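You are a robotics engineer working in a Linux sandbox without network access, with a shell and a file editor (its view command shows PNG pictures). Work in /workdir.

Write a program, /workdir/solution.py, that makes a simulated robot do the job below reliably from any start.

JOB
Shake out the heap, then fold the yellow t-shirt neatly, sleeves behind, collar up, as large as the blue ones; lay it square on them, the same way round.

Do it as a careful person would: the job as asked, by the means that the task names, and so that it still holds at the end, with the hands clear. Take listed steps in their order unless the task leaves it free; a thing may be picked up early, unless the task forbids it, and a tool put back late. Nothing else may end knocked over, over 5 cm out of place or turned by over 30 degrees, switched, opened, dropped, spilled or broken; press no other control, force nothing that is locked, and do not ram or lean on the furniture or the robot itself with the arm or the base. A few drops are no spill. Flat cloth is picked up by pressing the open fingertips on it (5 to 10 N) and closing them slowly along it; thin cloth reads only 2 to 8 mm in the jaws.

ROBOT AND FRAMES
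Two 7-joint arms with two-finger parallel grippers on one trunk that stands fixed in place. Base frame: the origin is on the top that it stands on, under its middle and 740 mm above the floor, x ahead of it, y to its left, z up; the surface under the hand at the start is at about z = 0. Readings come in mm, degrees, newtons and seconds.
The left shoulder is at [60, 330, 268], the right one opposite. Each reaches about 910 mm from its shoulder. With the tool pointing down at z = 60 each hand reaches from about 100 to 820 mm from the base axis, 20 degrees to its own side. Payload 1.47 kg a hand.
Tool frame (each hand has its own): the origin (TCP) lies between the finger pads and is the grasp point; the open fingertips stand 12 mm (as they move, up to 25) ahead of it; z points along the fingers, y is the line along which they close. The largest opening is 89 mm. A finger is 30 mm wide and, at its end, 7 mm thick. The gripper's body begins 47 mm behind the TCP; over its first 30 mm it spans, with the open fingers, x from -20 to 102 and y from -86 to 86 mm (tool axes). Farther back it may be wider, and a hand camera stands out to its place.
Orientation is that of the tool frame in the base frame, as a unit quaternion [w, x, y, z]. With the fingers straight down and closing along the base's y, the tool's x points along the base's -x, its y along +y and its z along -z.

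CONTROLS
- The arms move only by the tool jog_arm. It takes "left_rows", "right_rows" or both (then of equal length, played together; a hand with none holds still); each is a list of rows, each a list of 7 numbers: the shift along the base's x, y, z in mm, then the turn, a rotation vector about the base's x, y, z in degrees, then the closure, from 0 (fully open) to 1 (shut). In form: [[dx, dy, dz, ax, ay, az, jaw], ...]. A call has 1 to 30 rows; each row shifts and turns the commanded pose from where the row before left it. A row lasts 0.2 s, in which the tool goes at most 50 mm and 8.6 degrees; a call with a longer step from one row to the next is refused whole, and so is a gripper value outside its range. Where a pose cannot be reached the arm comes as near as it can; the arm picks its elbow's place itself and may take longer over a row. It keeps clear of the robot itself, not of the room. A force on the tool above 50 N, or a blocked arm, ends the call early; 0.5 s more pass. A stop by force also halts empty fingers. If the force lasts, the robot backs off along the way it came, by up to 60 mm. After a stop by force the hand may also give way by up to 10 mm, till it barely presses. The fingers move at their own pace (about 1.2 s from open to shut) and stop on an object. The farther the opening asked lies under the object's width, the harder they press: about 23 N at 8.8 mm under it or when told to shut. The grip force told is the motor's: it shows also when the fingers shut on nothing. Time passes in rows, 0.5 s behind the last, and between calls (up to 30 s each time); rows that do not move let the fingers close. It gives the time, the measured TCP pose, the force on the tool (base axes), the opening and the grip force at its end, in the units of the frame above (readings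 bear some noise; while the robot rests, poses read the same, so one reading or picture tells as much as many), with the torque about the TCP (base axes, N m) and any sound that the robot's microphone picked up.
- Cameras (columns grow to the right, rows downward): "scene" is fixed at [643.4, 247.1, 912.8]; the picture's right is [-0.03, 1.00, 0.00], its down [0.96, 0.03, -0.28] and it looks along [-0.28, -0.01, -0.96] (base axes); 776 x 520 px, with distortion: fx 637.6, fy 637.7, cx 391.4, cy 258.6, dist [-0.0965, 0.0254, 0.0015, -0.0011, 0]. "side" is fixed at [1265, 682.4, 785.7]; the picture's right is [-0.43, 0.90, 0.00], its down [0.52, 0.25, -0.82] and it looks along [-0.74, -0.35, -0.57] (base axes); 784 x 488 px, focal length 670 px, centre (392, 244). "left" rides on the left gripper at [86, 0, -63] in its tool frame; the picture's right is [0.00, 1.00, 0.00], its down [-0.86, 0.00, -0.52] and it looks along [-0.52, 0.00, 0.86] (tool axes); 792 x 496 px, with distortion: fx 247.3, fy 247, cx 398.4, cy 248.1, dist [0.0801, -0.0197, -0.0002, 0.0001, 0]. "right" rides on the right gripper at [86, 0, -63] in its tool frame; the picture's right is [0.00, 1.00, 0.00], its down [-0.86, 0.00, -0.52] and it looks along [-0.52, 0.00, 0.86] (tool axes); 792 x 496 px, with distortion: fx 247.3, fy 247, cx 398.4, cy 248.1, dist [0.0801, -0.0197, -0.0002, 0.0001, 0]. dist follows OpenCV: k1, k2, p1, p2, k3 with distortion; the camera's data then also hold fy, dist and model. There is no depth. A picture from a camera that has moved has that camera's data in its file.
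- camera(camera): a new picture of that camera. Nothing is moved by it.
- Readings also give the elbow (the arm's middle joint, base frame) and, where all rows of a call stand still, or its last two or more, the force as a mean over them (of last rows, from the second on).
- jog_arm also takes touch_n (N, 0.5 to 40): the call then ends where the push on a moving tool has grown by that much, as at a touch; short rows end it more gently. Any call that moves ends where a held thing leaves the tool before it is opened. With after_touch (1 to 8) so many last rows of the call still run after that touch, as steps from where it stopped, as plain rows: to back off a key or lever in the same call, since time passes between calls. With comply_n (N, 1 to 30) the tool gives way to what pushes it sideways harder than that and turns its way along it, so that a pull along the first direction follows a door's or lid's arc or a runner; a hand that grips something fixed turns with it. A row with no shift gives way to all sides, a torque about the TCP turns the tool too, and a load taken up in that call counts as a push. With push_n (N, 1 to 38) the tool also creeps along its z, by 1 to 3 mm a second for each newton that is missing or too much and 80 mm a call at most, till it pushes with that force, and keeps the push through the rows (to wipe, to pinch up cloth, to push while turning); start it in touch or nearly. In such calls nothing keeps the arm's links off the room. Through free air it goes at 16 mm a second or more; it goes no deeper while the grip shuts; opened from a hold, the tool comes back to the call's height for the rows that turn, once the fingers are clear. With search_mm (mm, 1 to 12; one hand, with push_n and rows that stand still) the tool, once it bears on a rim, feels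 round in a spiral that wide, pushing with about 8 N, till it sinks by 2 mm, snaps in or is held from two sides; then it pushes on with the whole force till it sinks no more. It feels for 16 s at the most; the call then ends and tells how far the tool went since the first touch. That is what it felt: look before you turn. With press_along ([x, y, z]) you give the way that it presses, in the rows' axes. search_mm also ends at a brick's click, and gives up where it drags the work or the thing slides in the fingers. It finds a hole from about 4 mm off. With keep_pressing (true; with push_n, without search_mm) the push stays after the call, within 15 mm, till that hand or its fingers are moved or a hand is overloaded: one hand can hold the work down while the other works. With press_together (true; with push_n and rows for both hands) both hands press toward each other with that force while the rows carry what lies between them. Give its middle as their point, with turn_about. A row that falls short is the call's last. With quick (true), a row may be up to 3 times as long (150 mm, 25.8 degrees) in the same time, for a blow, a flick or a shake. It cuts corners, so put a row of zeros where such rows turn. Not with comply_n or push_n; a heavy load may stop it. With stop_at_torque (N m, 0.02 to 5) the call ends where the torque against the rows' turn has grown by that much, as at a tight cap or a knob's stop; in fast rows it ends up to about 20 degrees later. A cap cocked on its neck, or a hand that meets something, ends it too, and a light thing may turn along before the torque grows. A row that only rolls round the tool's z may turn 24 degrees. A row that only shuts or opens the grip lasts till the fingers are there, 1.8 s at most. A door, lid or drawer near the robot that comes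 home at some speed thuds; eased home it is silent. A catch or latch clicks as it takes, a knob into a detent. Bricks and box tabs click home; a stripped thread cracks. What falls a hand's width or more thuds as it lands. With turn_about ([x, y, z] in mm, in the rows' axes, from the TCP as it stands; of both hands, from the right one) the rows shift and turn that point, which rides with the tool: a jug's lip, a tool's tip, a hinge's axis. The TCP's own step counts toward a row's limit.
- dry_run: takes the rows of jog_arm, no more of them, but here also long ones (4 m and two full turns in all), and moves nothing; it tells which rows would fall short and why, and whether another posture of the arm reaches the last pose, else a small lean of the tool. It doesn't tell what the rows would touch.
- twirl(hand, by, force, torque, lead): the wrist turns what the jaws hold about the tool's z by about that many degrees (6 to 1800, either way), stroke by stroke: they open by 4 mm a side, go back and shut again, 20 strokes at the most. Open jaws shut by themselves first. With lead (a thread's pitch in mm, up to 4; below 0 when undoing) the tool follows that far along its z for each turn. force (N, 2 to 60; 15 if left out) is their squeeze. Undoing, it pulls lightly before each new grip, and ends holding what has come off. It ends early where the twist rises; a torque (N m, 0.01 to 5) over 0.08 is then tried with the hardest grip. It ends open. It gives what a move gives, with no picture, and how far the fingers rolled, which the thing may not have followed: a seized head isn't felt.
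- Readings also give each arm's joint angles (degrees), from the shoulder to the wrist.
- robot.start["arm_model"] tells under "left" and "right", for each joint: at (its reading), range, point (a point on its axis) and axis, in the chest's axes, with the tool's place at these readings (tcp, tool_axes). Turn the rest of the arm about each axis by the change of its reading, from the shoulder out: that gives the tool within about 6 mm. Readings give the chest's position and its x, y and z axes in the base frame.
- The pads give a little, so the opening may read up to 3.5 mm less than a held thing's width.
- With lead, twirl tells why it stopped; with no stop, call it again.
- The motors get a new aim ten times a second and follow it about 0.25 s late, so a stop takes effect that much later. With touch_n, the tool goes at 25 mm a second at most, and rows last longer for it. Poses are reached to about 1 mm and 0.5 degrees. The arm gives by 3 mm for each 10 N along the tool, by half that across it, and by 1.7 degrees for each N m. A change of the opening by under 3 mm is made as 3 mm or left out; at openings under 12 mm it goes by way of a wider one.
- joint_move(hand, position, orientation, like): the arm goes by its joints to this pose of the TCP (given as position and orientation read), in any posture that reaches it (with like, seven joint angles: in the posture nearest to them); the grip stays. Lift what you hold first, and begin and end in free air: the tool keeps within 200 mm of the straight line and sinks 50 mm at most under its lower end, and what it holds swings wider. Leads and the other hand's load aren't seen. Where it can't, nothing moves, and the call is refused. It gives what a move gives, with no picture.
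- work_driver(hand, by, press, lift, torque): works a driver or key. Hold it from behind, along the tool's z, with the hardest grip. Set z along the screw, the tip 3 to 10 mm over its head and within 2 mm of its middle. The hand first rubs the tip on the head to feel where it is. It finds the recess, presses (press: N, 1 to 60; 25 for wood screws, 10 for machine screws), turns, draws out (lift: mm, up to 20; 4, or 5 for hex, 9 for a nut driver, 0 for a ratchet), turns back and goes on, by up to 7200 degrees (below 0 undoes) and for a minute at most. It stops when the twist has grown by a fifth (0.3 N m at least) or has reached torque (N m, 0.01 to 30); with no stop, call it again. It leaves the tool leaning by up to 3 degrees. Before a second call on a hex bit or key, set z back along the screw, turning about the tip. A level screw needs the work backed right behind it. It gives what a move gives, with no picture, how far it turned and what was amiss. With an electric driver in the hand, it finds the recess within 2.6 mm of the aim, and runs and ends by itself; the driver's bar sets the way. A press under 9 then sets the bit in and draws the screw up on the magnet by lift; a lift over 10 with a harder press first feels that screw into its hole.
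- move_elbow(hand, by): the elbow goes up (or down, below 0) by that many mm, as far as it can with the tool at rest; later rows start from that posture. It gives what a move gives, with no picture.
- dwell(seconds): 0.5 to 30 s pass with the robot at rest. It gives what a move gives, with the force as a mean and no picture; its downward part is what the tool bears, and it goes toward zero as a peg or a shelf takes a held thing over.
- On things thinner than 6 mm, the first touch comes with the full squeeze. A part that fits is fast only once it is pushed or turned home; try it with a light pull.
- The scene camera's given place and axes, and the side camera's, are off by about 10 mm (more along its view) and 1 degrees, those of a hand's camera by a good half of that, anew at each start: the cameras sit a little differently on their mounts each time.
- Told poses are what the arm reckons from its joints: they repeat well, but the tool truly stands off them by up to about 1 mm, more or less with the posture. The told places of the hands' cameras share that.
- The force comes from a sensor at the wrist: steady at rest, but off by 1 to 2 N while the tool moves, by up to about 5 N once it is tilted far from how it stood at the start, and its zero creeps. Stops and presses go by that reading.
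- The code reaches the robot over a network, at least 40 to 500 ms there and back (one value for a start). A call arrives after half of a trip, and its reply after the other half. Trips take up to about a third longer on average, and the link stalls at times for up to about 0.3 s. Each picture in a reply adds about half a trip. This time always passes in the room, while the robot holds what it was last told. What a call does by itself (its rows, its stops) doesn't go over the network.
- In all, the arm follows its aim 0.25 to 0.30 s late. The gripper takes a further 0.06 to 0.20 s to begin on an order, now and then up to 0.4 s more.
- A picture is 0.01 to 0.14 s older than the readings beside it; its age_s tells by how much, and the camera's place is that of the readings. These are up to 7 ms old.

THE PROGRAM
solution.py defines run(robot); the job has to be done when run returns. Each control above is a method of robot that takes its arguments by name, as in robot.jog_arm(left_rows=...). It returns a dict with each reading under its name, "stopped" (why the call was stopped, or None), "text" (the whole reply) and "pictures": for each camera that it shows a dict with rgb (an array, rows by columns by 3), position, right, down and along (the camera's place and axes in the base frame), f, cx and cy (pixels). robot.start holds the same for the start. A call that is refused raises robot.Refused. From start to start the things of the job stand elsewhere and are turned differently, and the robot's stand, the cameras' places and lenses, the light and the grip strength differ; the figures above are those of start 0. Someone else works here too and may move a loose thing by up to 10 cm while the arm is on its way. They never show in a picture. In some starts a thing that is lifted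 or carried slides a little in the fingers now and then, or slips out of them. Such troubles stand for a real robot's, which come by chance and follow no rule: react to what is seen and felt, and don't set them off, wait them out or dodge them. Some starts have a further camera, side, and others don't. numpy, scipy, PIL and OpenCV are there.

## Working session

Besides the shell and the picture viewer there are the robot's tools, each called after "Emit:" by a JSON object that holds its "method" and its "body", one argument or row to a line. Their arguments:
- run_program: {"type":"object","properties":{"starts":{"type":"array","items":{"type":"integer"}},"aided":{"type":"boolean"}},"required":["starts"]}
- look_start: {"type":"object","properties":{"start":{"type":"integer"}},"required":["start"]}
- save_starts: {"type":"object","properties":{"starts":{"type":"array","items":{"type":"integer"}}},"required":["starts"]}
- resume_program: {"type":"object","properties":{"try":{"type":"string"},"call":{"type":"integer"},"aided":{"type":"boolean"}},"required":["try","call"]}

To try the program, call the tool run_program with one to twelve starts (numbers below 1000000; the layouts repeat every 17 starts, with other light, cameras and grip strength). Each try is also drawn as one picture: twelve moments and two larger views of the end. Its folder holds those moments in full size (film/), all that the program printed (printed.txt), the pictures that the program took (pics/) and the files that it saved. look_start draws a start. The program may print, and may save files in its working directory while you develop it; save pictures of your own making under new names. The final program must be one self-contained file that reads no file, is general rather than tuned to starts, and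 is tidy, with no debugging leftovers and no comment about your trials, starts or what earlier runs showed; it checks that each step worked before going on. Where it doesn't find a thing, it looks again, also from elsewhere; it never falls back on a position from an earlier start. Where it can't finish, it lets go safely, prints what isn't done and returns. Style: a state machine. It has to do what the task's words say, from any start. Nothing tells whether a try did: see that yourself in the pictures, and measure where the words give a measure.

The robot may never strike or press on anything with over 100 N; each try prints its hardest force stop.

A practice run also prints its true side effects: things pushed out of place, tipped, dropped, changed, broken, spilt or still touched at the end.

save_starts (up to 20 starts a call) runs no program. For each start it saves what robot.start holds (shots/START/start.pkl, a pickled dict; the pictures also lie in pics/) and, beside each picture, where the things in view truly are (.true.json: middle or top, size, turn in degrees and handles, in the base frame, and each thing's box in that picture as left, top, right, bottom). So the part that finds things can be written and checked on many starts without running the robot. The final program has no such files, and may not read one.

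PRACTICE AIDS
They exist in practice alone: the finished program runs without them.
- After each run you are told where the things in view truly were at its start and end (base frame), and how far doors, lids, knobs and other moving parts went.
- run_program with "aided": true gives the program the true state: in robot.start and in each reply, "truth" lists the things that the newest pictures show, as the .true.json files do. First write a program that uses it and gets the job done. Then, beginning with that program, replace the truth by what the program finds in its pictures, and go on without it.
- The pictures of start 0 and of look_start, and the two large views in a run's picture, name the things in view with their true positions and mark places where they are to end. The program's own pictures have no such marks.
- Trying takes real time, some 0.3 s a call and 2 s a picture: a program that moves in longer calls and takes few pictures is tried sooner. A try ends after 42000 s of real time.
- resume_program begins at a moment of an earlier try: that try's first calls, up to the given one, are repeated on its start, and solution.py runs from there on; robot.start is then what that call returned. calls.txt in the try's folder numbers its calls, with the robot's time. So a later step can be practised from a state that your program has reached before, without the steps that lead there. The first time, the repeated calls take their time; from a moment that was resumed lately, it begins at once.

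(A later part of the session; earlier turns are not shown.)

```bash
cd /workdir; cat src/b_arm.py
```

```text
# ---------------------------------------------------------------- the arms and the room

# Spheres round the right arm standing upright: link, place from the shoulder, radius. The left is its mirror image.
LINK_SPHERES = np.array([
    (0, 0, 0, -225, 54), (0, 0, 0, -150, 46), (0, 0, 0, -70, 46), (0, 0, 15, 0, 50),
    (1, 0, 75, 0, 52), (1, 0, 80, 65, 50), (1, 0, 65, 135, 52), (1, 0, 0, 155, 48),
    (2, 10, 0, 225, 48), (2, 52, 15, 293, 48), (2, 52, -30, 293, 48),
    (3, 52, -80, 293, 48), (3, 15, -80, 345, 48), (3, -25, -60, 390, 48), (3, -25, 0, 400, 47),
    (4, -25, 0, 470, 44), (4, -25, -50, 555, 40), (4, -25, -55, 635, 42),
    (5, -25, 0, 635, 45), (5, -101, 0, 625, 48), (5, -101, 0, 700, 46)], float)
# A hand's place is that of its shut fingertips, this far ahead of the TCP.
TIP = 25.0
# Spheres round the gripper and its camera, in tool axes from the fingertips.
TOOL_SPHERES = np.array([(0, 0, -155, 52), (0, 0, -110, 48), (0, 52, -73, 30), (0, -52, -73, 30),
                         (86, 0, -88, 24), (-45, 0, -115, 25), (0, 0, -35, 22)], float)
RADII = np.r_[LINK_SPHERES[:, 4], TOOL_SPHERES[:, 3]]
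SHOULDER, WRIST, GRIPPER = 8, 17, len(LINK_SPHERES)   # where these parts end or begin among the spheres
FLOOR_GRACE = np.r_[[999] * SHOULDER, [12] * (GRIPPER - SHOULDER), 12, 12, 32, 32, 12, 12, 999]
POLE = [((0, 0, 0), (0, 0, 60), 50), ((45, 0, 100), (-100, 0, 100), 32),
        ((-5, 0, 120), (-160, 0, 780), 24), ((-110, -25, 825), (-110, 25, 825), 75)]
STRAIGHT_ELBOW = 26.0
ROOMY = 40.0        # a gap that leaves room to spare
OWN_MARGIN = 12.0   # the controller keeps a hand farther from its own column than it must
TUCKED = np.array([0, -42, 0, 156, 0, 66, 0])     # joint angles with the arm drawn in
TABLE_LENGTH, TABLE_DEPTH = 1446.0, 816.0
SHELF_DEPTH, SHELF_HEIGHT, SHELF_MARGIN, WALL_MARGIN = 300.0, 678.0, 30.0, 20.0


class Arm:
    """Kinematics of one arm, for many postures at once (radians)."""

    def __init__(self, model, chest, mirrored):
        self.at = np.radians(model["at"])
        self.limits = np.radians(model["range"])
        self.points = np.array(model["point"]) + chest
        self.axes = unit(model["axis"])
        self.base = at_height(self.points[0], 0)
        self.tool = Rotation.from_matrix(np.array(model["tool_axes"]).T).as_matrix()
        self.tip = np.array(model["tcp"]) + chest + TIP * self.tool[:, 2]
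        self.cross = np.array([np.cross(np.eye(3), a) for a in self.axes])
        self.cross2 = self.cross @ self.cross
        turns, shifts = self.chain(np.zeros((1, 7)))
        link = LINK_SPHERES[:, 0].astype(int)
        upright = self.points[0] + LINK_SPHERES[:, 1:4] * [1, -1 if mirrored else 1, 1]
        self.link = np.r_[link, np.full(len(TOOL_SPHERES), 6)]
        self.centres = np.r_[np.einsum("sab,sa->sb", turns[0, link], upright - shifts[0, link]),
                             self.tip + TOOL_SPHERES[:, :3] @ self.tool.T]

    def chain(self, q):
        d = (q - self.at)[..., None, None]
        turns = np.eye(3) + np.sin(d) * self.cross + (1 - np.cos(d)) * self.cross2
        shifts = self.points[..., None] - turns @ self.points[..., None]
        for j in range(1, 7):
            shifts[:, j] = shifts[:, j - 1] + turns[:, j - 1] @ shifts[:, j]
            turns[:, j] = turns[:, j - 1] @ turns[:, j]
        return turns, shifts[..., 0]

    def pose(self, q):
        turns, shifts = self.chain(q)
        return turns[:, 6] @ self.tip + shifts[:, 6], turns[:, 6] @ self.tool

    def spheres(self, q):
        turns, shifts = self.chain(q)
        return np.einsum("nsab,sb->nsa", turns[:, self.link], self.centres) + shifts[:, self.link]

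    def plainness(self, q):
        """Above 0 where a joint move can be trusted to end in the posture: the wrist is well ahead of the first axis."""
        wrist = self.spheres(q)[:, WRIST + 1] - self.base
        return np.minimum(200 * (q[:, 1] + 1), (wrist * heading(np.degrees(q[:, 0] * self.axes[0, 2]))).sum(1) - 110)

    def plain(self, q):
        return self.plainness(q) > 0

    def confine(self, room):
        """An arm that stands too near a wall to turn past it keeps to the side that it is on."""
        q = np.tile(np.radians(TUCKED), (70, 1))
        q[:, 0] = np.linspace(*self.limits[0], len(q))
        gaps = (room.from_walls(self.spheres(q)) - RADII).min(1)
        if gaps.min() < -50:
            self.limits[0, int(q[gaps.argmin(), 0] > self.at[0])] = q[gaps.argmin(), 0]

    def follow(self, q, position, frame, steps):
        """Go toward tool poses with the least joint motion, as the arm's controller does. Also gives the miss."""
        for _ in range(steps):
            turns, shifts = self.chain(q)
            tip = turns[:, 6] @ self.tip + shifts[:, 6]
            axes = (turns @ self.axes[..., None])[..., 0]
            levers = tip[:, None] - (turns @ self.points[..., None])[..., 0] - shifts
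            jacobian = np.concatenate([np.cross(axes, levers), 200 * axes], 2)
            m = frame @ np.swapaxes(turns[:, 6] @ self.tool, 1, 2)
            twist = np.stack([m[:, 2, 1] - m[:, 1, 2], m[:, 0, 2] - m[:, 2, 0], m[:, 1, 0] - m[:, 0, 1]], 1) / 2
            angle = np.arctan2(norm(twist), (np.einsum("nii->n", m) - 1) / 2)
            error = np.c_[position - tip, 200 * unit(twist) * angle[:, None]]
            gram = np.swapaxes(jacobian, 1, 2) @ jacobian + 30 * np.eye(6)
            dq = (jacobian @ np.linalg.solve(gram, error[..., None]))[..., 0]
            dq *= np.minimum(1, 0.5 / np.maximum(np.abs(dq).max(1), 1e-9))[:, None]
            q = np.clip(q + dq, self.limits[:, 0], self.limits[:, 1])
        return q, norm(error)

    def postures(self, position, frame, swivel):
        """An elbow-up posture for each tool pose, with the elbow swung out by about so much. Also gives the miss."""
        wrist = position - 272 * frame[:, :, 2] - self.points[0]
        around = np.arctan2(wrist[:, 1], wrist[:, 0])
        reach = np.clip(norm(wrist) - 50, 120, 620)
        hand = self.axes[0, 2]
        q = np.zeros((len(position), 7))
        q[:, 2] = swivel
        q[:, 0] = hand * around - 0.7 * q[:, 2]
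        q[:, 0] -= 2 * np.pi * np.round((q[:, 0] - self.limits[0].mean()) / (2 * np.pi))
        q[:, 3] = 0.4 + np.arccos((reach ** 2 - 298 ** 2 - 351 ** 2) / (2 * 298 * 351))
        q[:, 1] = np.arctan2(norm(wrist[:, :2]), wrist[:, 2]) - 0.5 * q[:, 3]
        q[:, 5] = np.pi - q[:, 1] - q[:, 3]
        twist = turn_between(self.pose(q)[1], frame)
        q[:, 6] = -hand * twist[:, 2]
        return self.follow(np.clip(q, self.limits[:, 0], self.limits[:, 1]), position, frame, 14)


class Room:
    """The table, with a wall and shelves along one side, a wall at one end and a fan off the other."""

    def __init__(self, angle, end, wall):
        self.pile = None
        self.place(angle, end, wall)

    def place(self, angle, end, wall):
        self.axes = np.array([heading(angle), heading(angle + 90), UP])   # to the free end, to the wall, up
        self.end, self.wall = end, wall
        self.table = Box([end - TABLE_LENGTH / 2, wall - TABLE_DEPTH / 2, 0] @ self.axes, angle, (TABLE_DEPTH, TABLE_LENGTH))

    def on_table(self, points):
        """How far inside the table's outline the points lie."""
        u, v = points @ self.axes[0] - self.end, points @ self.axes[1] - self.wall
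        return np.minimum(np.minimum(-u, u + TABLE_LENGTH), np.minimum(-v, v + TABLE_DEPTH))

    def from_walls(self, points):
        return np.minimum(self.wall - points @ self.axes[1], points @ self.axes[0] - self.end + TABLE_LENGTH)

    def ground(self, points):
        """The height at which cloth would lie at these points: it drapes down from the pile."""
        if self.pile is None:
            return 0 * points[..., 0]
        return self.pile.height * np.clip(0.85 - self.pile.outside(points) / 50, 0, 1)

    def gaps(self, centres):
        """The gap between each sphere of an arm and the nearest fixed thing."""
        u, v, z = np.moveaxis(centres @ self.axes.T - [self.end, self.wall, 0], -1, 0)
        beside, below = np.maximum(-SHELF_DEPTH - v, 0), np.maximum(SHELF_HEIGHT - z, 0)
        shelf = np.sqrt(beside ** 2 + below ** 2 + np.maximum(u - 10, 0) ** 2)
        along = np.maximum(np.minimum(np.abs(u + 215), np.abs(u + TABLE_LENGTH - 215)) - 25, 0)
        bracket = np.sqrt(along ** 2 + np.maximum(-255 - v, 0) ** 2 + np.maximum(SHELF_HEIGHT - 25 - z, 0) ** 2)
        fan = np.sqrt((u - 470) ** 2 + (v + 420) ** 2 + (z - 250) ** 2) - 260
        gap = np.minimum.reduce([shelf - SHELF_MARGIN, bracket - SHELF_MARGIN / 2, fan, self.from_walls(centres) - WALL_MARGIN])
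        for a, b, radius in POLE:
            gap = np.minimum(gap, segment_distance(centres, a, b) - radius)
        floor = np.hypot(z - self.ground(centres), np.minimum(self.on_table(centres), 0))
        return np.minimum(gap, floor + FLOOR_GRACE) - RADII


def sphere_gaps(a, a_radii, b, b_radii):
    """For each sphere of a, the gap to the nearest of b."""
    squares = (a * a).sum(-1)[..., None] + (b * b).sum(-1)[..., None, :] - 2 * a @ np.swapaxes(b, -1, -2)
    return (np.sqrt(np.maximum(squares, 0)) - b_radii).min(-1) - a_radii


def winding(centres):
    """How far an arm with these spheres is wound round the pole."""
    x, y, z = np.moveaxis(centres, -1, 0)
    return np.unwrap(np.arctan2(y, x + 0.235 * np.maximum(z - 100, 0)))[..., -1]


def sag(frame, opening):
    """How far the lowest corner of the fingertips of a leaning hand lies under their middle."""
    return np.abs(frame[..., 2, :2]) @ [15, opening / 2 + 4]


def easy_lean(away):
    """How far the tool had best lean outward at points this far from its arm's foot: more where high or far."""
    radius, z = norm(away[..., :2]), away[..., 2]
    return np.maximum(np.clip((z - 200) * 0.22, 0, 75) * np.clip((radius - 220) / 250, 0, 1),
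                      np.clip((np.hypot(radius, 0.5 * z) - 660) * 0.27, 0, 70))


class Planner:
    """Finds postures and paths that keep the arms off the room, the pole and each other."""

    def __init__(self, arms, room):
        self.arms, self.room = arms, room
        for arm in arms.values():
            arm.confine(room)
        self.rng = np.random.default_rng(0)
        self.known = collections.defaultdict(list)      # the settings of courses found so far, by their length
        # What stays of an arm wherever it is moved aside: its column and the room round its shoulder.
        rank = np.arange(len(RADII))
        column = np.where(rank[:, None] < 4, UP * (45 + 70 * rank[:, None]),
                          55 * heading(60.0 * rank) + UP * (270 + 60 * ((rank[:, None] - 4) // 6)))
        self.columns = {hand: arm.base + column for hand, arm in arms.items()}
        # What hanging cloth has to pass: x, y and radius of the feet, the pole and the bar on it.
        self.posts = np.array([(*arm.base[:2], 52) for arm in arms.values()] + [(0, 0, 46), (-70, 0, 36)])

    def gaps(self, centres, others=None):
        """The gaps from an arm's spheres to the room, to its own shoulder and to the other arm's spheres."""
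        own = sphere_gaps(centres[..., WRIST:, :], RADII[WRIST:], centres[..., :SHOULDER + 1, :], RADII[:SHOULDER + 1])
        between = [] if others is None else [sphere_gaps(centres, RADII, others, RADII)]
        return np.concatenate([self.room.gaps(centres)[..., 4:], own - OWN_MARGIN, *between], -1)

    def clearance(self, hand, q, others=None):
        return self.gaps(self.arms[hand].spheres(q), others).min(-1)

    def faults(self, hand, q, miss, gaps):
        """What is amiss in each posture: 0 where there is room to spare, over 3 where it will not do."""
        limits = self.arms[hand].limits
        spare = np.degrees(np.minimum(q - limits[:, 0], limits[:, 1] - q))
        spare[..., 3] = np.minimum(spare[..., 3], (np.degrees(q[..., 3]) - STRAIGHT_ELBOW) / 2)
        return np.maximum(np.concatenate([(ROOMY - gaps) / 9, (10 - spare) / 2.5, miss[..., None] / 3 - 1], -1), 0)

    def strain(self, hand, q, miss, others=None):
        """Under 1 for a posture with room to spare, over 10 for one that will not do."""
        return self.faults(hand, q, miss, self.gaps(self.arms[hand].spheres(q), others)).max(-1) ** 2

    def tucked(self, hand):
        """A posture with the arm drawn in and turned to where it has room."""
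        q = np.radians(TUCKED + self.rng.normal(size=(12, 7)) * [50, 5, 5, 4, 5, 10, 30])
        return q[(self.clearance(hand, q, self.columns[other(hand)]) + 99 * self.arms[hand].plain(q)).argmax()]

    def route(self, hand, start, goal, others, floor):
        """Postures that lead from start to goal by straight joint moves, the hand staying above floor.
        Among the postures tried on the way are some with the arm tucked in, to turn past the pole."""
        arm = self.arms[hand]
        ends = np.array([start, goal])
        at_ends = self.clearance(hand, ends, others)
        floor = min(floor, arm.pose(ends)[0][:, 2].min() - 15)

        def roomy(q):
            """Only near a tight start or goal may the arm be as tight as there."""
            least = (at_ends - 3 + 25 * np.abs(q[:, None] - ends).max(2)).min(1)
            return self.clearance(hand, q, others) > np.minimum(least, 25)

        def free(a, b):
            q = (a[:, None] + np.linspace(0, 1, 22)[:, None] * (b - a)[:, None]).reshape(-1, 7)
            ok = roomy(q) & (arm.pose(q)[0][:, 2] > floor)
            return ok.reshape(len(a), -1).all(1)

        if free(ends[:1], ends[1:])[0]:
            return [goal]
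        trees = [[[start]], [[goal]]]
        for attempt in range(14):
            mix = self.rng.uniform(-0.1, 1.1, size=(150, 7))
            via = start + mix * (goal - start) + self.rng.normal(size=(150, 7)) * (0.2 + 0.06 * attempt)
            if attempt:
                via[:60, 1:6] = np.radians(TUCKED[1:6] + self.rng.normal(size=(60, 5)) * [12, 12, 9, 15, 20])
                via[:30, 0] = ends[np.arange(30) % 2, 0] + 0.15 * self.rng.normal(size=30)
            via = np.clip(via, arm.limits[:, 0] + 0.1, arm.limits[:, 1] - 0.1)
            via = via[roomy(via) & arm.plain(via)]
            if not len(via):
                continue
            links = []
            for tree in trees:
                tips = np.array([branch[-1] for branch in tree])
                nearest = np.abs(via[:, None] - tips).max(2).argmin(1)
                links.append((nearest, free(tips[nearest], via)))
            both = np.flatnonzero(links[0][1] & links[1][1])
            if len(both):
                paths = [trees[0][links[0][0][i]] + [via[i]] + trees[1][links[1][0][i]][::-1] for i in both]
                path = min(paths, key=lambda path: np.abs(np.diff(path, axis=0)).max(1).sum())
                short = [start]
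                while len(path) > 1:
                    reached = free(np.tile(path[0], (len(path) - 1, 1)), np.array(path[1:]))
                    path = path[1 + max(np.flatnonzero(reached), default=0):]
                    short.append(path[0])
                return short[1:]
            for tree, (nearest, ok) in zip(trees, links):
                tree += [tree[nearest[i]] + [via[i]] for i in np.flatnonzero(ok)[:25]]
        return None


class Key:
    """A key point of a hand's path. The tool points down at a yaw and leans along a level vector, in degrees.
    The planner may add as much turn about the tool's x (roll), y (pitch) and z (swing) as given, and may shift
    the hands together along x, y and z and turn them about their middle by as much as they may roam.
    A key that leaves no turn open gets what the key before it gets."""

    def __init__(self, position, yaw, loose=(0, 0, 0), lean=0 * UP, roam=(0, 0, 0, 0)):
        self.position, self.yaw = np.array(position, float), float(yaw)
        self.loose, self.lean, self.roam = loose, lean, roam

    def frame(self):
        return tool_down(self.yaw, norm(self.lean), bearing(self.lean))


def between_keys(places, frames, stages):
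    """Poses part of the way from key to key: stage 2.5 is midway between keys 2 and 3."""
    key = np.minimum(np.asarray(stages).astype(int), places.shape[-2] - 2)
    share = (stages - key)[..., None]
    turn = turn_between(frames[..., key, :, :], frames[..., key + 1, :, :])
    return ((1 - share) * places[..., key, :] + share * places[..., key + 1, :], spin(share * turn) @ frames[..., key, :, :])


class Course:
    """The way of one hand or both along their keys. What the keys leave open is settled by numbers from -1 to 1:
    for each hand the swivel of its elbow at the start and its turns at each key, then the roaming at each key."""

    def __init__(self, planner, keys):
        self.planner, self.hands = planner, list(keys)
        self.places, self.yaws, self.loose, self.wanted = (
            {hand: np.array([part(key) for key in keys[hand]], float) for hand in keys}
            for part in (lambda key: key.position, lambda key: key.yaw, lambda key: key.loose, Key.frame))
        self.roam = np.array([key.roam for key in keys[self.hands[0]]], float)
        self.count = count = len(self.roam)
        self.leads = np.maximum.accumulate(np.arange(count) * self.loose[self.hands[0]].any(1))
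        self.play = np.concatenate([np.r_[1, self.loose[hand].ravel()] for hand in keys] + [self.roam.ravel()])
        self.owners = np.r_[np.tile(np.r_[0, np.repeat(range(count), 3)], len(keys)), np.repeat(range(count), 4)]
        index = np.arange(len(self.play))
        self.numbers = {hand: np.r_[index[k * (1 + 3 * count):][:1 + 3 * count], index[-4 * count:]] for k, hand in enumerate(keys)}
        legs = np.max([np.maximum(norm(np.diff(self.places[hand], axis=0)) / 70, np.abs(np.diff(self.yaws[hand])) / 20)
                       for hand in keys], 0)
        self.stages = np.r_[0, np.concatenate([key + np.linspace(0, 1, int(leg) + 2)[1:] for key, leg in enumerate(legs)])]
        self.begun = None       # the arms' postures at the first of the stages, once they are on their way
        self.grips = self.settled = self.postures = self.strain = self.cost = None

    def key_poses(self, hand, numbers):
        turns = (numbers[:, 1:1 + 3 * self.count].reshape(-1, self.count, 3) * self.loose[hand])[:, self.leads]
        roams = (numbers[:, -4 * self.count:].reshape(-1, self.count, 4) * self.roam)[:, self.leads]
        axes = np.radians(turns[..., None, :]) * tool_down(self.yaws[hand])
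        both = spin(np.radians(roams[..., 3:]) * UP)
        frames = both @ spin(axes[..., 2]) @ spin(axes[..., 0] + axes[..., 1]) @ self.wanted[hand]
        middle = np.mean(list(self.places.values()), 0)
        places = middle + roams[..., :3] + (both @ (self.places[hand] - middle)[..., None])[..., 0]
        return places + sag(frames, 0.0)[..., None] * UP, frames

    def poses(self, stage):
        """Each hand's place and frame at a key, or part of the way on to the next."""
        keys = {hand: self.key_poses(hand, self.settled[None, self.numbers[hand]]) for hand in self.hands}
        return {hand: between_keys(places[0], frames[0], np.float64(stage)) for hand, (places, frames) in keys.items()}

    def widen(self, change, first=0):
        """Move the hands' keys from the first on apart by so much."""
        line = unit((self.places["left"] - self.places["right"]) * [1, 1, 0])
        line[:first] = 0
        self.places = {hand: self.places[hand] + side * change / 2 * line for hand, side in zip(HANDS, (1, -1))}

    def correct(self, shifts, keys):
        """Shift so many of each hand's keys. The later ones only follow the change of the span."""
        if len(shifts) == 2:
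            self.widen((shifts["left"] - shifts["right"]) @ unit(self.places["left"][1] - self.places["right"][1]), keys)
        for hand, shift in shifts.items():
            self.places[hand][:keys] += shift

    def track(self, hand, numbers):
        """One arm's postures, spheres and faults at all stages, and what else is not to its liking."""
        planner, arm = self.planner, self.planner.arms[hand]
        places, frames = self.key_poses(hand, numbers)
        if self.begun:
            q, miss = np.tile(self.begun[hand], (len(numbers), 1)), np.zeros(len(numbers))
            places[:, int(self.stages[0])], frames[:, int(self.stages[0])] = arm.pose(q)
        else:
            q, miss = arm.postures(places[:, 0], frames[:, 0], 1.3 * numbers[:, 0])
            miss = np.maximum(miss, 13 - 0.4 * arm.plainness(q))
        places, frames = between_keys(places, frames, self.stages)
        steps = [(q, miss)]
        for stage in range(1, len(self.stages)):
            steps.append(arm.follow(steps[-1][0], places[:, stage], frames[:, stage], 3))
        q, miss = (np.stack(part, 1) for part in zip(*steps))
        centres = arm.spheres(q.reshape(-1, 7)).reshape(*miss.shape, -1, 3)
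        miss[:, 1:] += 40 * np.maximum.accumulate(np.abs(np.diff(winding(centres))) > np.pi, 1)
        gaps = planner.gaps(centres, planner.columns[other(hand)] if len(self.hands) == 1 else None)
        angles = np.degrees(q)
        # The controller is hard to foretell with the elbow shut or swung far out, or with the wrist straight.
        unsure = np.maximum(np.c_[angles[..., 3] - 145, np.abs(angles[..., 2]) - 75, 25 - np.abs(angles[..., 5])], 0) / 20
        dislikes = np.c_[unsure, 0.8 * np.diff(q, axis=1).reshape(len(q), -1), 0.5 * numbers]
        return q, centres, planner.faults(hand, q, miss, gaps).reshape(len(q), -1), dislikes

    def judge(self, settings):
        """For many settings of the numbers: the residuals of each arm and of the pair, the strain and the postures."""
        faults, dislikes, postures, centres = {}, {}, {}, {}
        for hand in self.hands:
            numbers, back = np.unique(settings[:, self.numbers[hand]], axis=0, return_inverse=True)
            postures[hand], centres[hand], faults[hand], dislikes[hand] = (part[back.ravel()] for part in self.track(hand, numbers))
        if len(self.hands) == 2:
            left, right = centres["left"], centres["right"]
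            cloth = left[..., -1:, :2] + np.linspace(0, 1, 6)[:, None] * (right - left)[..., -1:, :2]
            gaps = np.concatenate([sphere_gaps(left, RADII, right, RADII),
                                   sphere_gaps(cloth, -20, self.planner.posts[:, :2], self.planner.posts[:, 2])], -1)
            faults["pair"] = np.maximum(ROOMY - gaps, 0).reshape(len(gaps), -1) / 9
        residuals = {part: np.c_[0.6 * amiss ** 1.5, dislikes.get(part, amiss[:, :0])] for part, amiss in faults.items()}
        return residuals, np.max([amiss.max(1) for amiss in faults.values()], 0) ** 2, postures

    def choose(self, settings):
        """Keep the best of these settings."""
        residuals, strains, postures = self.judge(settings)
        costs = sum((part ** 2).sum(1) for part in residuals.values())
        best = costs.argmin()
        self.settled, self.strain, self.cost = settings[best], strains[best], costs[best]
        self.postures = {hand: postures[hand][best] for hand in self.hands}

    def draft(self, count=64):
        """Settle the numbers roughly: draw some round an easy lean, and pair the best of each hand.
        Those of earlier courses are tried too."""
        rng, settings = self.planner.rng, np.zeros((count, len(self.play)))
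        for hand in self.hands:
            away, loose = self.places[hand] - self.planner.arms[hand].base, np.maximum(self.loose[hand], 1)
            easy = np.einsum("kab,ka->kb", tool_down(self.yaws[hand]), easy_lean(away)[:, None] * heading(bearing(away) - 90))
            drift = (0.85 * rng.normal(size=(count, 1, 3)) + 0.35 * rng.normal(size=(count, self.count, 3))) * np.linspace(0, 1.5, count)[:, None, None]
            turns = np.clip(easy / loose, -1, 1) + 0.5 * drift * np.minimum(loose, 50) / loose
            settings[:, self.numbers[hand][:1 + turns[0].size]] = np.c_[0.45 * rng.normal(size=count), turns.reshape(count, -1)]
        settings = np.clip(settings, -1, 1) * (self.play > 0)
        residuals, pairs = self.judge(settings)[0], np.zeros((7 ** len(self.hands), len(self.play)))
        for hand, ranks in zip(self.hands, np.indices([7] * len(self.hands))):
            best = np.argsort((residuals[hand] ** 2).sum(1))[ranks.ravel()]
            pairs[:, self.numbers[hand]] = settings[best][:, self.numbers[hand]]
        self.choose(np.array([*pairs, *self.planner.known[len(self.play)][-12:]]) * (self.play > 0))
        return self

    def polish(self, rounds=14):
        """Improve the numbers by damped least squares."""
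        nudges = 0.02 * np.eye(len(self.play))[self.play > 0]
        for done in range(rounds):
            cost, now = self.cost, self.settled
            residuals = np.concatenate(list(self.judge(np.r_[[now], now + nudges])[0].values()), 1)
            slopes = residuals[1:] - residuals[0]
            pull = -slopes @ residuals[0]
            free = np.sign(pull) * now[self.play > 0] < 1
            gram = slopes[free] @ slopes[free].T
            steps = [np.linalg.solve(gram + damping * np.eye(len(gram)), pull[free]) @ nudges[free]
                     for damping in 2e-5 * max(cost, 10) * 4.0 ** np.arange(-1, 6)]
            self.choose(np.clip(now + np.r_[[0 * now], steps], -1, 1))
            if self.cost > cost - max(0.04 * cost, 0.4) or (self.strain > 14 and self.cost * (self.cost / cost) ** (rounds - done) > 600):
                break
        return self

    def prove(self):
        """Tells whether the course also holds between its stages."""
        self.stages = np.interp(np.arange(2 * len(self.stages) - 1) / 2, np.arange(len(self.stages)), self.stages)
        planned, cost = self.strain, self.cost
        self.choose(self.settled[None])
        if self.strain > max(planned + 1.5, 5):
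            self.polish(4)
        self.cost = cost + 2 * (self.strain - planned)
        return self.strain < 10

    def go_on(self, key, postures):
        """Reckon the rest of the way anew from the arms' true postures at a key. Tells whether it can be done."""
        self.begun, self.stages, self.play = postures, self.stages[self.stages >= key], self.play * (self.owners > key)
        planned = self.strain
        self.choose(self.settled[None])
        if self.strain > max(planned + 1.5, 5):
            self.polish(5)
        return self.strain < 14
```

```bash
cd /workdir; cat src/c_body.py; cat dev/b1.py dev/hooks.py; cat dev/f.sh; ls runs | tail -20; ls dev
```

```text
# ---------------------------------------------------------------- the controls

WIDEST = 89.0
CAMERA_PLACE = np.array([86.0, 0.0, -63.0 - TIP])
CAMERA_AXES = np.array([[0, 1, 0], [-0.857, 0, -0.515], [-0.515, 0, 0.857]])
# The outline of an open finger as its hand's camera sees it, from the middle of its pad.
FINGER_OUTLINE = np.array([(-14.8, 0.4, -18), (-14.8, 0.4, 12), (14.8, 0.4, 12), (14.8, 8.3, 12), (14.8, 8.5, -4)])


def camera_shift(view, opening):
    """How far a hand's camera sits off its told place, in its own axes, by where the dark fingers show."""
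    corners = FINGER_OUTLINE + [0, opening / 2, -TIP]
    points = np.concatenate([np.linspace(a, b, 8)[1:-1] for a, b in zip(corners, corners[1:])])
    along = np.repeat(np.diff(corners, axis=0), 6, 0)
    local = (np.r_[points, points * [1, -1, 1]] - CAMERA_PLACE) @ CAMERA_AXES.T
    outward = unit(np.cross(np.r_[along, -along * [1, -1, 1]] @ CAMERA_AXES.T, local))
    shade, shift = np.log(view.rgb.mean(2, dtype=np.float32) + 10), np.zeros(3)
    for step, reach in ((2.5, 2.5), (0.8, 1.0), (0.25, 0.6)):
        shifts = shift + step * np.array(list(itertools.product(range(-7, 8), repeat=3)))
        smooth = cv2.GaussianBlur(shade, (0, 0), reach)
        beside, on = (cv2.remap(smooth, view.pixels(local - shifts[:, None] + d * outward), None, cv2.INTER_LINEAR)
                      for d in (reach, -reach))
        contrast = np.tanh(beside - on).mean(1)
        shift = shifts[contrast.argmax()]
    return shift * (contrast.max() > 0.3)


def each(value, hand):
    return value[hand] if isinstance(value, dict) else value


class Body:
    """The robot's controls with its newest readings."""

    def __init__(self, robot):
        self.robot, self.now = robot, robot.start
        chest = np.array(robot.start["chest position"], float)
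        self.arms = {hand: Arm(robot.start["arm_model"][hand], chest, hand == "left") for hand in HANDS}
        self.opening = {hand: WIDEST for hand in HANDS}
        self.camera_shifts = {hand: camera_shift(View(robot.start["pictures"][hand]), robot.start[hand + "_width"])
                              for hand in HANDS}

    def call(self, control, **arguments):
        self.now = getattr(self.robot, control)(**arguments)
        return self.now

    def look(self, camera):
        view = View(self.robot.camera(camera=camera)["pictures"][camera])
        view.position += self.camera_shifts.get(camera, np.zeros(3)) @ view.axes
        return view

    def pose(self, hand):
        w, x, y, z = self.now[hand + "_orientation"]
        frame = Rotation.from_quat([x, y, z, w]).as_matrix()
        return self.now[hand + "_position"] + TIP * frame[:, 2], frame

    def posture(self, hand):
        return np.radians(self.now[hand + "_joint angles"])

    def spheres(self, hand):
        return self.arms[hand].spheres(self.posture(hand)[None])[0]

    def width(self, hand):
        return self.now[hand + "_width"]

    def swing(self, hand, goal, splits=3):
        """Go straight by the joints to a posture, in pieces that keep the tool near a straight line."""
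        start = self.posture(hand)
        if np.abs(goal - start).max() < 0.02:
            return
        steps = np.linspace(0, 1, 13)[:, None]
        path, frames = self.arms[hand].pose(start + steps * (goal - start))
        direct = (segment_distance(path, path[0], path[-1]).max() < 150
                  and path[:, 2].min() > min(path[0, 2], path[-1, 2]) - 35)
        if (direct or not splits) and self.arms[hand].plain(goal[None])[0]:
            x, y, z, w = Rotation.from_matrix(frames[-1]).as_quat()
            with contextlib.suppress(self.robot.Refused):
                reply = self.call("joint_move", hand=hand, position=(path[-1] - TIP * frames[-1, :, 2]).tolist(),
                                  orientation=[float(w), float(x), float(y), float(z)],
                                  like=np.degrees(goal).tolist())
                if reply["stopped"]:
                    raise Trouble(f"the {hand} arm was stopped: {reply['stopped']}")
                return
        if not splits:
            Rows(self, [hand]).to({hand: (path[-1], frames[-1])}).play()
            return
        self.swing(hand, (start + goal) / 2, splits - 1)
        if np.abs(self.posture(hand) - (start + goal) / 2).max() < 0.2:
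            self.swing(hand, goal, splits - 1)


class Rows:
    """Rows for one hand or both, built from poses and then played."""

    def __init__(self, body, hands):
        self.body = body
        self.poses = {hand: body.pose(hand) for hand in hands}
        self.opening = {hand: body.opening[hand] for hand in hands}
        self.rows = {hand: [] for hand in hands}

    def to(self, poses, speed=240.0, opening=None, least=1):
        """Go to the poses at a speed in mm/s, the jaws going evenly to an opening, or each to its own."""
        shifts = {hand: place - self.poses[hand][0] - TIP * (frame - self.poses[hand][1])[:, 2]
                  for hand, (place, frame) in poses.items()}
        turns = {hand: np.degrees(turn_between(self.poses[hand][1], poses[hand][1])) for hand in poses}
        count = max(least, *(int(np.ceil(max(norm(shifts[hand]) * 5 / speed, norm(turns[hand]) / max(8.2, speed / 30))))
                             for hand in poses))
        for hand in poses:
            goal = self.opening[hand] if opening is None else each(opening, hand)
            for gap in np.linspace(self.opening[hand], goal, count + 1)[1:]:
                self.rows[hand].append(np.r_[shifts[hand] / count, turns[hand] / count, 1 - gap / WIDEST])
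            self.poses[hand], self.opening[hand] = poses[hand], goal
        return self

    def by(self, shift, speed=240.0, opening=None, least=1):
        """Shift all hands alike, or each by its own shift."""
        return self.to({hand: (place + each(shift, hand), frame) for hand, (place, frame) in self.poses.items()},
                       speed, opening, least)

    def along(self, course, stages, speeds):
        for stage, speed in zip(stages, np.broadcast_to(speeds, len(stages))):
            self.to(course.poses(stage), speed)
        return self

    def rest(self, count):
        return self.by(np.zeros(3), least=count)

    def shortfall(self):
        """By how many mm the robot foresees that the rows would fall short."""
        with contextlib.suppress(self.body.robot.Refused):
            reply = self.body.robot.dry_run(**{hand + "_rows": np.array(rows).tolist() for hand, rows in self.rows.items()})
            return max(map(float, re.findall(r"short by ([\d.]+) mm", reply["text"])), default=0)
        return 0

    def play(self, **options):
        rows = {hand: np.array(rows) for hand, rows in self.rows.items()}
        aims = {hand: np.array(self.body.now[hand + "_position"]) for hand in rows}
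        for first in range(0, len(next(iter(rows.values()))), 30):
            part = {hand: rows[hand][first:first + 30] for hand in rows}
            if any(norm(r[:, :3]).max() > 49.9 or norm(r[:, 3:6]).max() > 8.5 for r in part.values()):
                options["quick"] = True
            reply = self.body.call("jog_arm", **{hand + "_rows": part[hand].tolist() for hand in part}, **options)
            for hand in part:
                reached = part[hand][-1, 6] == part[hand][0, 6] or not reply["stopped"]
                self.body.opening[hand] = (1 - part[hand][-1, 6]) * WIDEST if reached else self.body.width(hand)
            if "left the tool" in (reply["stopped"] or ""):
                raise Slip("the cloth has slipped out of a hand")
            if reply["stopped"] and "touch_n" not in options:
                raise Trouble(f"the move was stopped: {reply['stopped']}")
            if reply["stopped"]:
                return
            for hand in part:
                aims[hand] = aims[hand] + part[hand][:, :3].sum(0)
                if "push_n" not in options and norm(reply[hand + "_position"] - aims[hand]) > 45:
                    raise Trouble(f"the {hand} hand did not get where it was sent")
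"""real batch: true face, lenient, with extra pictures"""
import sys; sys.path.insert(0,'/workdir/dev')
import lib,hooks,traceback
from lib import *
from aid import Logged
CAP=7600
class B1(hooks.Watch):
    def __init__(s,robot):
        super().__init__(robot); s.cam='side' if 'side' in robot.start['pictures'] and not hooks.QUIET else 'scene'; s.lenient=0
        h=s.handler; let_go=h.let_go; stretch=h.stretch; face=s.eyes.face; carry=h.carry
        def lg(*a): s.body.look(s.cam); let_go(*a)
        def st(*a): stretch(*a); s.body.look(s.cam)
        def fc(frame):
            views=h.survey(ring(frame.at((0,LENGTH-40)),90)); c,shift=find_collar(views[:2],frame,(0,LENGTH),5); x=s.cross()
            print('  FACE contrast %.3f'%c,shift,'cross %.0f'%x,'call',getattr(s.robot,'n',0),'frame',frame.origin[:2],round(frame.angle,1))
            pickle.dump((getattr(s.robot,'n',0),frame.origin,frame.angle,x,[(v.position,v.axes,v.blinds) for v in views]),open('face.pkl','ab'))
            return int(np.sign(x)) if abs(x)>40 else -1 if c>COLLAR_CONTRAST else 1
        h.let_go=lg; h.stretch=st; s.eyes.face=fc
    def take(s,course,height,*a):
        if time.time()-s.t0>CAP+(0 if height==4 else 2400): raise Unfinished('time cap')
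        super().take(course,height,*a)
        if height!=4: s.body.look(course.hands[0])
    def start_over(s,reason):
        why=str(reason)
        if 'not neat' in why and s.moves<4:
            print('  LENIENT',why); return State.DONE if s.carrier.misfit(s.packet)<ON_PILE else State.CARRY
        if ('not folded evenly' in why or 'too far' in why or 'does not stay' in why) and len(s.folds)==2:
            print('  LENIENT',why); return State.FOLD_HALF
        if 'pile' in why and time.time()-s.t0>4000: raise Unfinished(why)
        return super().start_over(reason)
def run(robot):
    try: B1(robot if hooks.QUIET else Logged(robot)).run()
    except Exception: traceback.print_exc(file=sys.stdout)
"""the program with logging and chart pictures"""
import sys; sys.path.insert(0,'/workdir/dev')
import lib,traceback
from lib import *
from aid import Logged,chart_picture
QUIET=False; import os; lib.MOST_HANDLINGS=int(os.environ.get("MOST",40))
R1=lambda v:np.round(np.asarray(v,float)).astype(int).tolist()
def timed(cls,name,show):
    f=getattr(cls,name)
    def g(s,*a,**k):
        t=time.process_time()
        try: r=f(s,*a,**k)
        except Trouble as e: print('  %s FAILED %s %.0fs'%(name.upper(),e,time.process_time()-t),flush=True); raise
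        text=show(s,r,*a,**k)
        if text: print('  %s %s %.0fs'%(name.upper(),text,time.process_time()-t),flush=True)
        return r
    setattr(cls,name,g)
def brief(c): return 'strain %.1f cost %.0f '%(c.strain,c.cost)+' '.join('%s%s>%s lean %d'%(h[0],R1(c.poses(1)[h][0]),R1(c.poses(c.count-3)[h][0]),np.degrees(np.arccos(-c.poses(1)[h][1][2,2]))) for h in c.hands)
timed(Spots,'rehearse',lambda s,r,f:'%s %d folding %.1f'%(R1(f.origin[:2]),f.angle%360,s.folding[s.nearness(f).argmax()]))
timed(Eyes,'aim',lambda s,r,h,*a:'%s %s'%(h,r[:2]))
timed(Handler,'pinch',lambda s,r,c:' '.join('%s w%.1f z%.0f'%(h[0],s.body.width(h),s.body.pose(h)[0][2]) for h in c.hands))
timed(Handler,'stretch',lambda s,r,c,k:'span %.0f'%norm(s.body.pose('left')[0]-s.body.pose('right')[0]))
go_on=Course.go_on
def spy_go_on(c,key,postures):
    at=int(np.argmin(np.abs(c.stages-key))); dq={h[0]:R1(np.degrees(postures[h]-c.postures[h][at])) for h in c.hands}; before=c.strain; r=go_on(c,key,postures)
    if c.strain>5 or max(np.abs(d).max() for d in dq.values())>14:
        print('  GO_ON key %d strain %.1f (planned %.1f) dq'%(key,c.strain,before),dq,{h[0]:R1(np.degrees(postures[h])) for h in c.hands},flush=True)
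        if c.strain>10: pickle.dump(c,open('course%d.pkl'%(time.time()%1e5),'wb'))
    return r
Course.go_on=spy_go_on
class Watch(Job):
    def __init__(s,robot):
        super().__init__(robot); s.k=0; s.robot=robot; s.t0=time.time(); print('room',bearing(s.room.axes[0]).round(),round(s.room.end),round(s.room.wall))
    def report(s,trouble):
        print('  TROUBLE',repr(trouble),flush=True)
        if isinstance(trouble,(ValueError,IndexError)): traceback.print_exc(file=sys.stdout)
    def save(s,tag,lines=(),marks=(),half=330,height=4,centre=None):
        c=Chart(s.outline.centre if centre is None else centre,half,s.views,s.room,height,step=half/220); im=chart_picture(c,s.outline,marks); n=len(im)-1
        px=lambda p:(n-c.index(p)[...,::-1]).round().astype('i4')
        for l in lines:
            if len(l)==4: cv2.polylines(im,[px(l)],True,(255,255,0),1)
            else:
                for p in px(l): cv2.circle(im,tuple(map(int,p)),1,(255,255,0),-1)
        s.k+=1; cv2.putText(im,f'{s.k} {tag}',(4,16),0,.55,(255,255,255),2); cv2.imwrite(f'c{s.k:02d}.jpg',im)
        pickle.dump((tag,s.outline.grid.origin,s.outline.grid.step,np.packbits(s.outline.mask),s.outline.mask.shape,getattr(s.robot,'yellow',None),getattr(s.robot,'n',0)),open('seen.pkl','ab'))
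    def cross(s):
        t=getattr(s.robot,'yellow',None)
        if not t or 'own_corners' not in t: return 0
        H1,H2,S1,S2=np.array(t['own_corners']); return np.cross(H1-H2,np.array(t['neck'])-H2)[2]/1000
    def truth(s):
        t=getattr(s.robot,'yellow',None)
        return 'TRUE open %s top %s cross %.0f'%(t.get('lies_open'),t.get('top_z'),s.cross()) if t else ''
    def find_pile(s):
        r=super().find_pile(); p=s.room.pile; print('  PILE',p.origin,round(p.angle,1),p.size,getattr(s.robot,'blue','')); return r
    def plan_ahead(s):
        p=s.spread
        if s.folds is None: print('  SEE %d area %.0f open %d flat %d face %d'%(s.k+1,s.outline.area,p.open,p.flat,p.face),np.array(getattr(p,'flaws',[])),p.frame and (R1(p.frame.origin[:2]),round(p.frame.angle%360)),s.truth(),'clock %.0f'%(time.time()-s.t0),flush=True)
        super().plan_ahead()
    def shake_out(s):
        plan=s.shaker.plan
        def spy(*a):
            t=time.process_time(); r=choice,laying,c=plan(*a); name=([k for k,v in HOLDS.items() if v is choice.hold]+['swap' if choice.hold is SWAP else 'one'])[0]
            print('  HOLD',name,'sure %.2f'%choice.sureness,'straight'*bool(choice.straight),'spot',R1(laying.spot.origin[:2]),round(laying.spot.angle),'side',laying.side,'keep',choice.keeping_side(c.grips),'lift',laying.lift,brief(c),'%.0fs'%(time.process_time()-t),flush=True)
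            s.save(name+' face%d'%s.spread.face,[s.spread.frame.at(pattern())] if s.spread.frame else [],[(h[0],g.middle) for h,g in c.grips.items()]); return r
        s.shaker.plan=spy
        try: return super().shake_out()
        finally: s.shaker.plan=plan
    def take(s,course,height,keys,*a):
        if height!=4: print('  TAKE',course.count,'keys',brief(course),flush=True)
        super().take(course,height,keys,*a)
    def next_fold(s):
        before=dict(s.folds); r=super().next_fold(); print('  FOLDS',{k:round(v) for k,v in (s.folds or before).items()},r.name,R1(s.frame.origin[:2]),'%.1f'%(s.frame.angle%360),s.truth())
        for side in before: print('    profile',side,*side_profile(s.outline,s.frame,side)[1][::3].astype(int))
        s.save(r.name,[s.frame.at(pattern(before))],height=6); return r
    def check_packet(s):
        r=super().check_packet(); p=s.room.pile; b=s.packet
        print('  PACKET at',p.local(b.origin),'turn %.1f'%wrap(b.angle-p.angle),'size',b.size,'want',s.size,'misfit %.0f'%s.carrier.misfit(b),{k:round(float(v),2) for k,v in packet_flaws(s.outline,s.views,b,s.size,s.room.ground(b.origin)+PACKET_HEIGHT).items()},'own',b.origin[:2],round(b.angle%360,1),'pile',p.origin[:2],round(p.angle,1),'clock %.0f'%(time.time()-s.t0),flush=True)
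        t=getattr(s.robot,'yellow',None)
        if t: print('    TRUE',{k:t.get(k) for k in('centre','size','yaw','top_z','neck','corners')},getattr(s.robot,'blue',''))
        s.save(r.name,[b.corners(),p.corners()],half=220,height=PACKET_HEIGHT); return r
def run(robot):
    try: Watch(robot if QUIET else Logged(robot)).run()
    except Exception: traceback.print_exc(file=sys.stdout)
#!/bin/bash
grep -a -v -E "^[0-9]+ (camera|joint_move|jog_arm)|^  (DRY|AIM|STRETCH|REHEARSE|GO_ON)|^[a-z]|^    TRUE" /workdir/runs/$1/printed.txt | sed -E 's/strain ([0-9.]+) cost [0-9]+/s\1/; s/ lean [0-9]+//g; s/TRUE open/T/; s/misfit/mf/; s/sticking out/out/' | cut -c1-${2:-200}
016_start1
017_start1
018_start1
019_start0
019_start2
019_start3
019_start5
019_start8
019_start9
020_start3
021_start3
022_start3
023_start3
024_start3
025_start34
025_start35
025_start36
025_start38
025_start43
025_start48
__pycache__
acts.py
aid.py
b1.py
blue.py
build.py
charts.py
cloth.py
core.py
draw.py
ed.py
exp005.py
f.sh
fold1.py
foldtest.py
gaptest.py
gen.py
hooks.py
jit.py
lab.py
lab2.py
land.py
leant.py
lib.py
mk.sh
mock.py
mock0.py
mont.py
ms.py
net.py
ov.py
piles.py
pinches.py
pm.py
pol.py
pr.sh
sheet.py
spots.py
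stat1.py
steptest.py
table.py
top.py
why.py
z.py
```

```bash
cd /workdir; dev/f.sh 025_start35 210 | tail -62
```

```text
  PACKET at [-10.3  17.1] turn -6.4 size [245.7 241.1] want [211.5 238.3] mf 40 {'size': 1.71, 'out': 0.8, 'corners': 0.67, 'collar': 0.67} own [269.3  53. ] 156.4 pile [288.7  57.8] 162.8 clock 3094
  TAKE 7 keys s0.1 l[392, 81, 56]>[392, 108, 65] r[343, -41, 55]>[355, -26, 64]
  PINCH l w7.2 z53 r w11.2 z52 0s
  LENIENT the folded shirt is not neat: size
  PACKET at [-8.7  7.5] turn 2.3 size [243.1 240.1] want [211.5 238.3] mf 29 {'size': 1.58, 'out': 1.17, 'corners': 0.73, 'collar': 0.64} own [278.9  51.7] 165.1 pile [288.7  57.8] 162.8 clock 3418
  TAKE 12 keys s0.5 l[225, 156, 59]>[247, 150, 69] r[158, -1, 52]>[180, 17, 63]
  PINCH l w6.5 z56 r w9.5 z50 0s
  PACKET at [ 14.6 -20.7] turn 1.1 size [244.2 235. ] want [211.5 238.3] mf 33 {'size': 1.64, 'out': 1.03, 'corners': 0.76, 'collar': 0.52} own [313.8  65.9] 163.8 pile [289.7  58.1] 162.7 clock 3845
  TAKE 7 keys s0.4 l[242, 165, 61]>[236, 158, 69] r[182, 26, 52]>[171, 12, 62]
  PINCH l w5.2 z58 r w4.3 z49 0s
  PACKET at [10.6 -8.2] turn 1.3 size [249.6 240.5] want [211.5 238.3] mf 32 {'size': 1.9, 'out': 0.65, 'corners': 0.86, 'collar': 0.67} own [300.7  65.7] 164.0 pile [289.7  58.1] 162.7 clock 4126
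  TAKE 7 keys s0.0 r[216, -26, 55]>[208, -16, 63]
  PINCH r w6.5 z53 0s
  TROUBLE 'the folded shirt is not neat: size'
  PACKET at [-4.1 -4.4] turn 3.9 size [266.2 244.4] want [211.5 238.3] mf 40 {'size': 2.73, 'out': 0.77, 'corners': 1.1, 'collar': 0.67} own [292.7  52.9] 166.7 pile [289.7  58.1] 162.7 clock 4341
  HOLD one sure 0.19  spot [301, 535] 312 side 1 keep 0 lift 1 s0.4 l[233, 153, 53]>[311, 524, 12] 3s
  PINCH l w6.8 z49 0s
  SEE 15 area 49788 open 0 flat 0 face 0 [] None T 0.27 top 51.0 cross -7 clock 4749
  HOLD AH sure 0.02  spot [280, 429] 348 side -1 keep 0 lift 1 s0.4 l[305, 575, 9]>[341, 646, 11] r[466, 293, 8]>[248, 206, 21] 4s
  PINCH l w7.2 z9 r w5.2 z5 0s
  SEE 16 area 54604 open 0 flat 0 face 0 [] None T 0.3 top 48.0 cross -10 clock 5375
  HOLD HS sure 0.26  spot [280, 429] 348 side -1 keep 0 lift 1 s0.7 l[279, 542, 11]>[342, 651, 10] r[308, 238, 7]>[247, 201, 20] 5s
  PINCH l w6.5 z8 r w5.6 z4 0s
  SEE 17 area 54244 open 0 flat 0 face 0 [] None T 0.3 top 54.0 cross -22 clock 5948
  HOLD SS sure 0.32  spot [301, 450] 336 side -1 keep 0 lift 1 s0.3 l[468, 549, 6]>[408, 654, 11] r[337, 301, 6]>[221, 234, 10] 5s
  PINCH l w5.2 z3 r w20.0 z3 0s
  SEE 18 area 117024 open 0 flat 0 face 0 [] None T 0.64 top 30.0 cross -28 clock 6582
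  HOLD AA sure 0.90  spot [301, 450] 336 side -1 keep 0 lift 1 s1.7 l[496, 624, 8]>[376, 581, 9] r[557, 335, 15]>[254, 307, 11] 5s
  PINCH l w4.3 z4 r w4.0 z10 0s
  SEE 19 area 153048 open 0 flat 0 face 0 [2.2 0.1 1.1 0.8 0.9] ([669, 285], 157) T 0.83 top 38.0 cross -111 clock 7066
  HOLD HH sure 0.76  spot [322, 472] 336 side -1 keep 0 lift 1 s0.1 l[710, 438, 7]>[400, 610, 9] r[570, 172, 7]>[272, 322, 12] 4s
  PINCH l w4.9 z2 r w6.8 z4 0s
  FACE contrast 0.000 [0. 0.] cross 112 call 379 frame [293.8 483.8] 328.6
  SEE 20 area 155808 open 1 flat 1 face 1 [1.2 0.3 1.1 0.9 0.8] ([294, 484], 329) T 0.84 top 34.0 cross 112 clock 7566
  FOLDS {1: 106} FOLD_SIDE [294, 484] 328.6 T 0.84 top 34.0 cross 112
  TAKE 10 keys s0.4 l[252, 341, 9]>[282, 391, 16] r[501, 137, 4]>[577, 261, 14]
  PINCH l w4.0 z8 r w3.6 z2 0s
  FOLDS {1: 106, -1: 105} FOLD_SIDE [292, 483] 329.1 T 0.7 top 45.0 cross 81
    profile 1 0 95 103 107 110 112 111 110 108 107 105 105 104 106 108 108 107 103
  TAKE 10 keys s0.4 l[407, 602, 4]>[359, 522, 15]
  PINCH l w2.3 z2 0s
  FOLDS {1: 106, -1: 105} FOLD_SIDE [291, 480] 329.4 T 0.64 top 46.0 cross 46
    profile 1 0 96 103 108 110 110 110 109 107 106 105 103 103 105 106 108 107 104
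    profile -1 107 104 105 107 110 117 127 133 139 145 197 214 233 254 230 205 180 144
  TAKE 10 keys s0.0 l[693, 521, 4]>[567, 306, 25]
  PINCH l w2.9 z2 0s
  FOLDS {1: 106, -1: 111} FOLD_HALF [289, 479] 329.8 T 0.52 top 46.0 cross 47
    profile 1 0 96 103 108 110 110 110 110 107 106 105 103 103 105 107 107 107 105
    profile -1 108 106 107 111 113 113 116 116 114 116 116 114 112 110 109 109 108 105
  TAKE 10 keys s0.2 l[707, 337, 9]>[329, 552, 27] r[615, 190, 18]>[252, 410, 35]
  PINCH l w4.0 z5 r w4.3 z15 0s
  LENIENT the folded shirt is not neat: size
  PACKET at [397.9  43.6] turn -9.0 size [230.  207.8] want [211.5 238.3] mf 422 {'size': 1.52, 'out': 0.68, 'corners': 0.39, 'collar': 0.47} own [363.1 445. ] 154.0 pile [288.9  51.7] 163.1 clock 8848
  TAKE 12 keys s0.4 l[326, 557, 15]>[243, 142, 69] r[249, 403, 17]>[198, 0, 63]
  PINCH l w8.5 z13 r w6.5 z16 0s
  LENIENT the folded shirt is not neat: size
  PACKET at [-4.6 19.2] turn -1.1 size [245.4 235.7] want [211.5 238.3] mf 24 {'size': 1.7, 'out': 0.87, 'corners': 0.81, 'collar': 0.58} own [269.2  52.9] 161.9 pile [288.9  51.7] 163.1 clock 9964
  TAKE 7 keys s0.1 l[387, 93, 55]>[393, 103, 64] r[336, -48, 54]>[342, -47, 63]
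  PINCH l w5.2 z52 r w7.2 z53 0s
  LENIENT the folded shirt is not neat: size
  PACKET at [-2.  11.1] turn -0.2 size [247.1 225.6] want [211.5 238.3] mf 20 {'size': 1.78, 'out': 0.85, 'corners': 0.68, 'collar': 0.66} own [277.8  53.1] 162.9 pile [288.9  51.7] 163.1 clock 10396
Not done: the yellow shirt does not lie folded on the pile. Stopped while bringing the folded shirt onto the pile: time cap.
```

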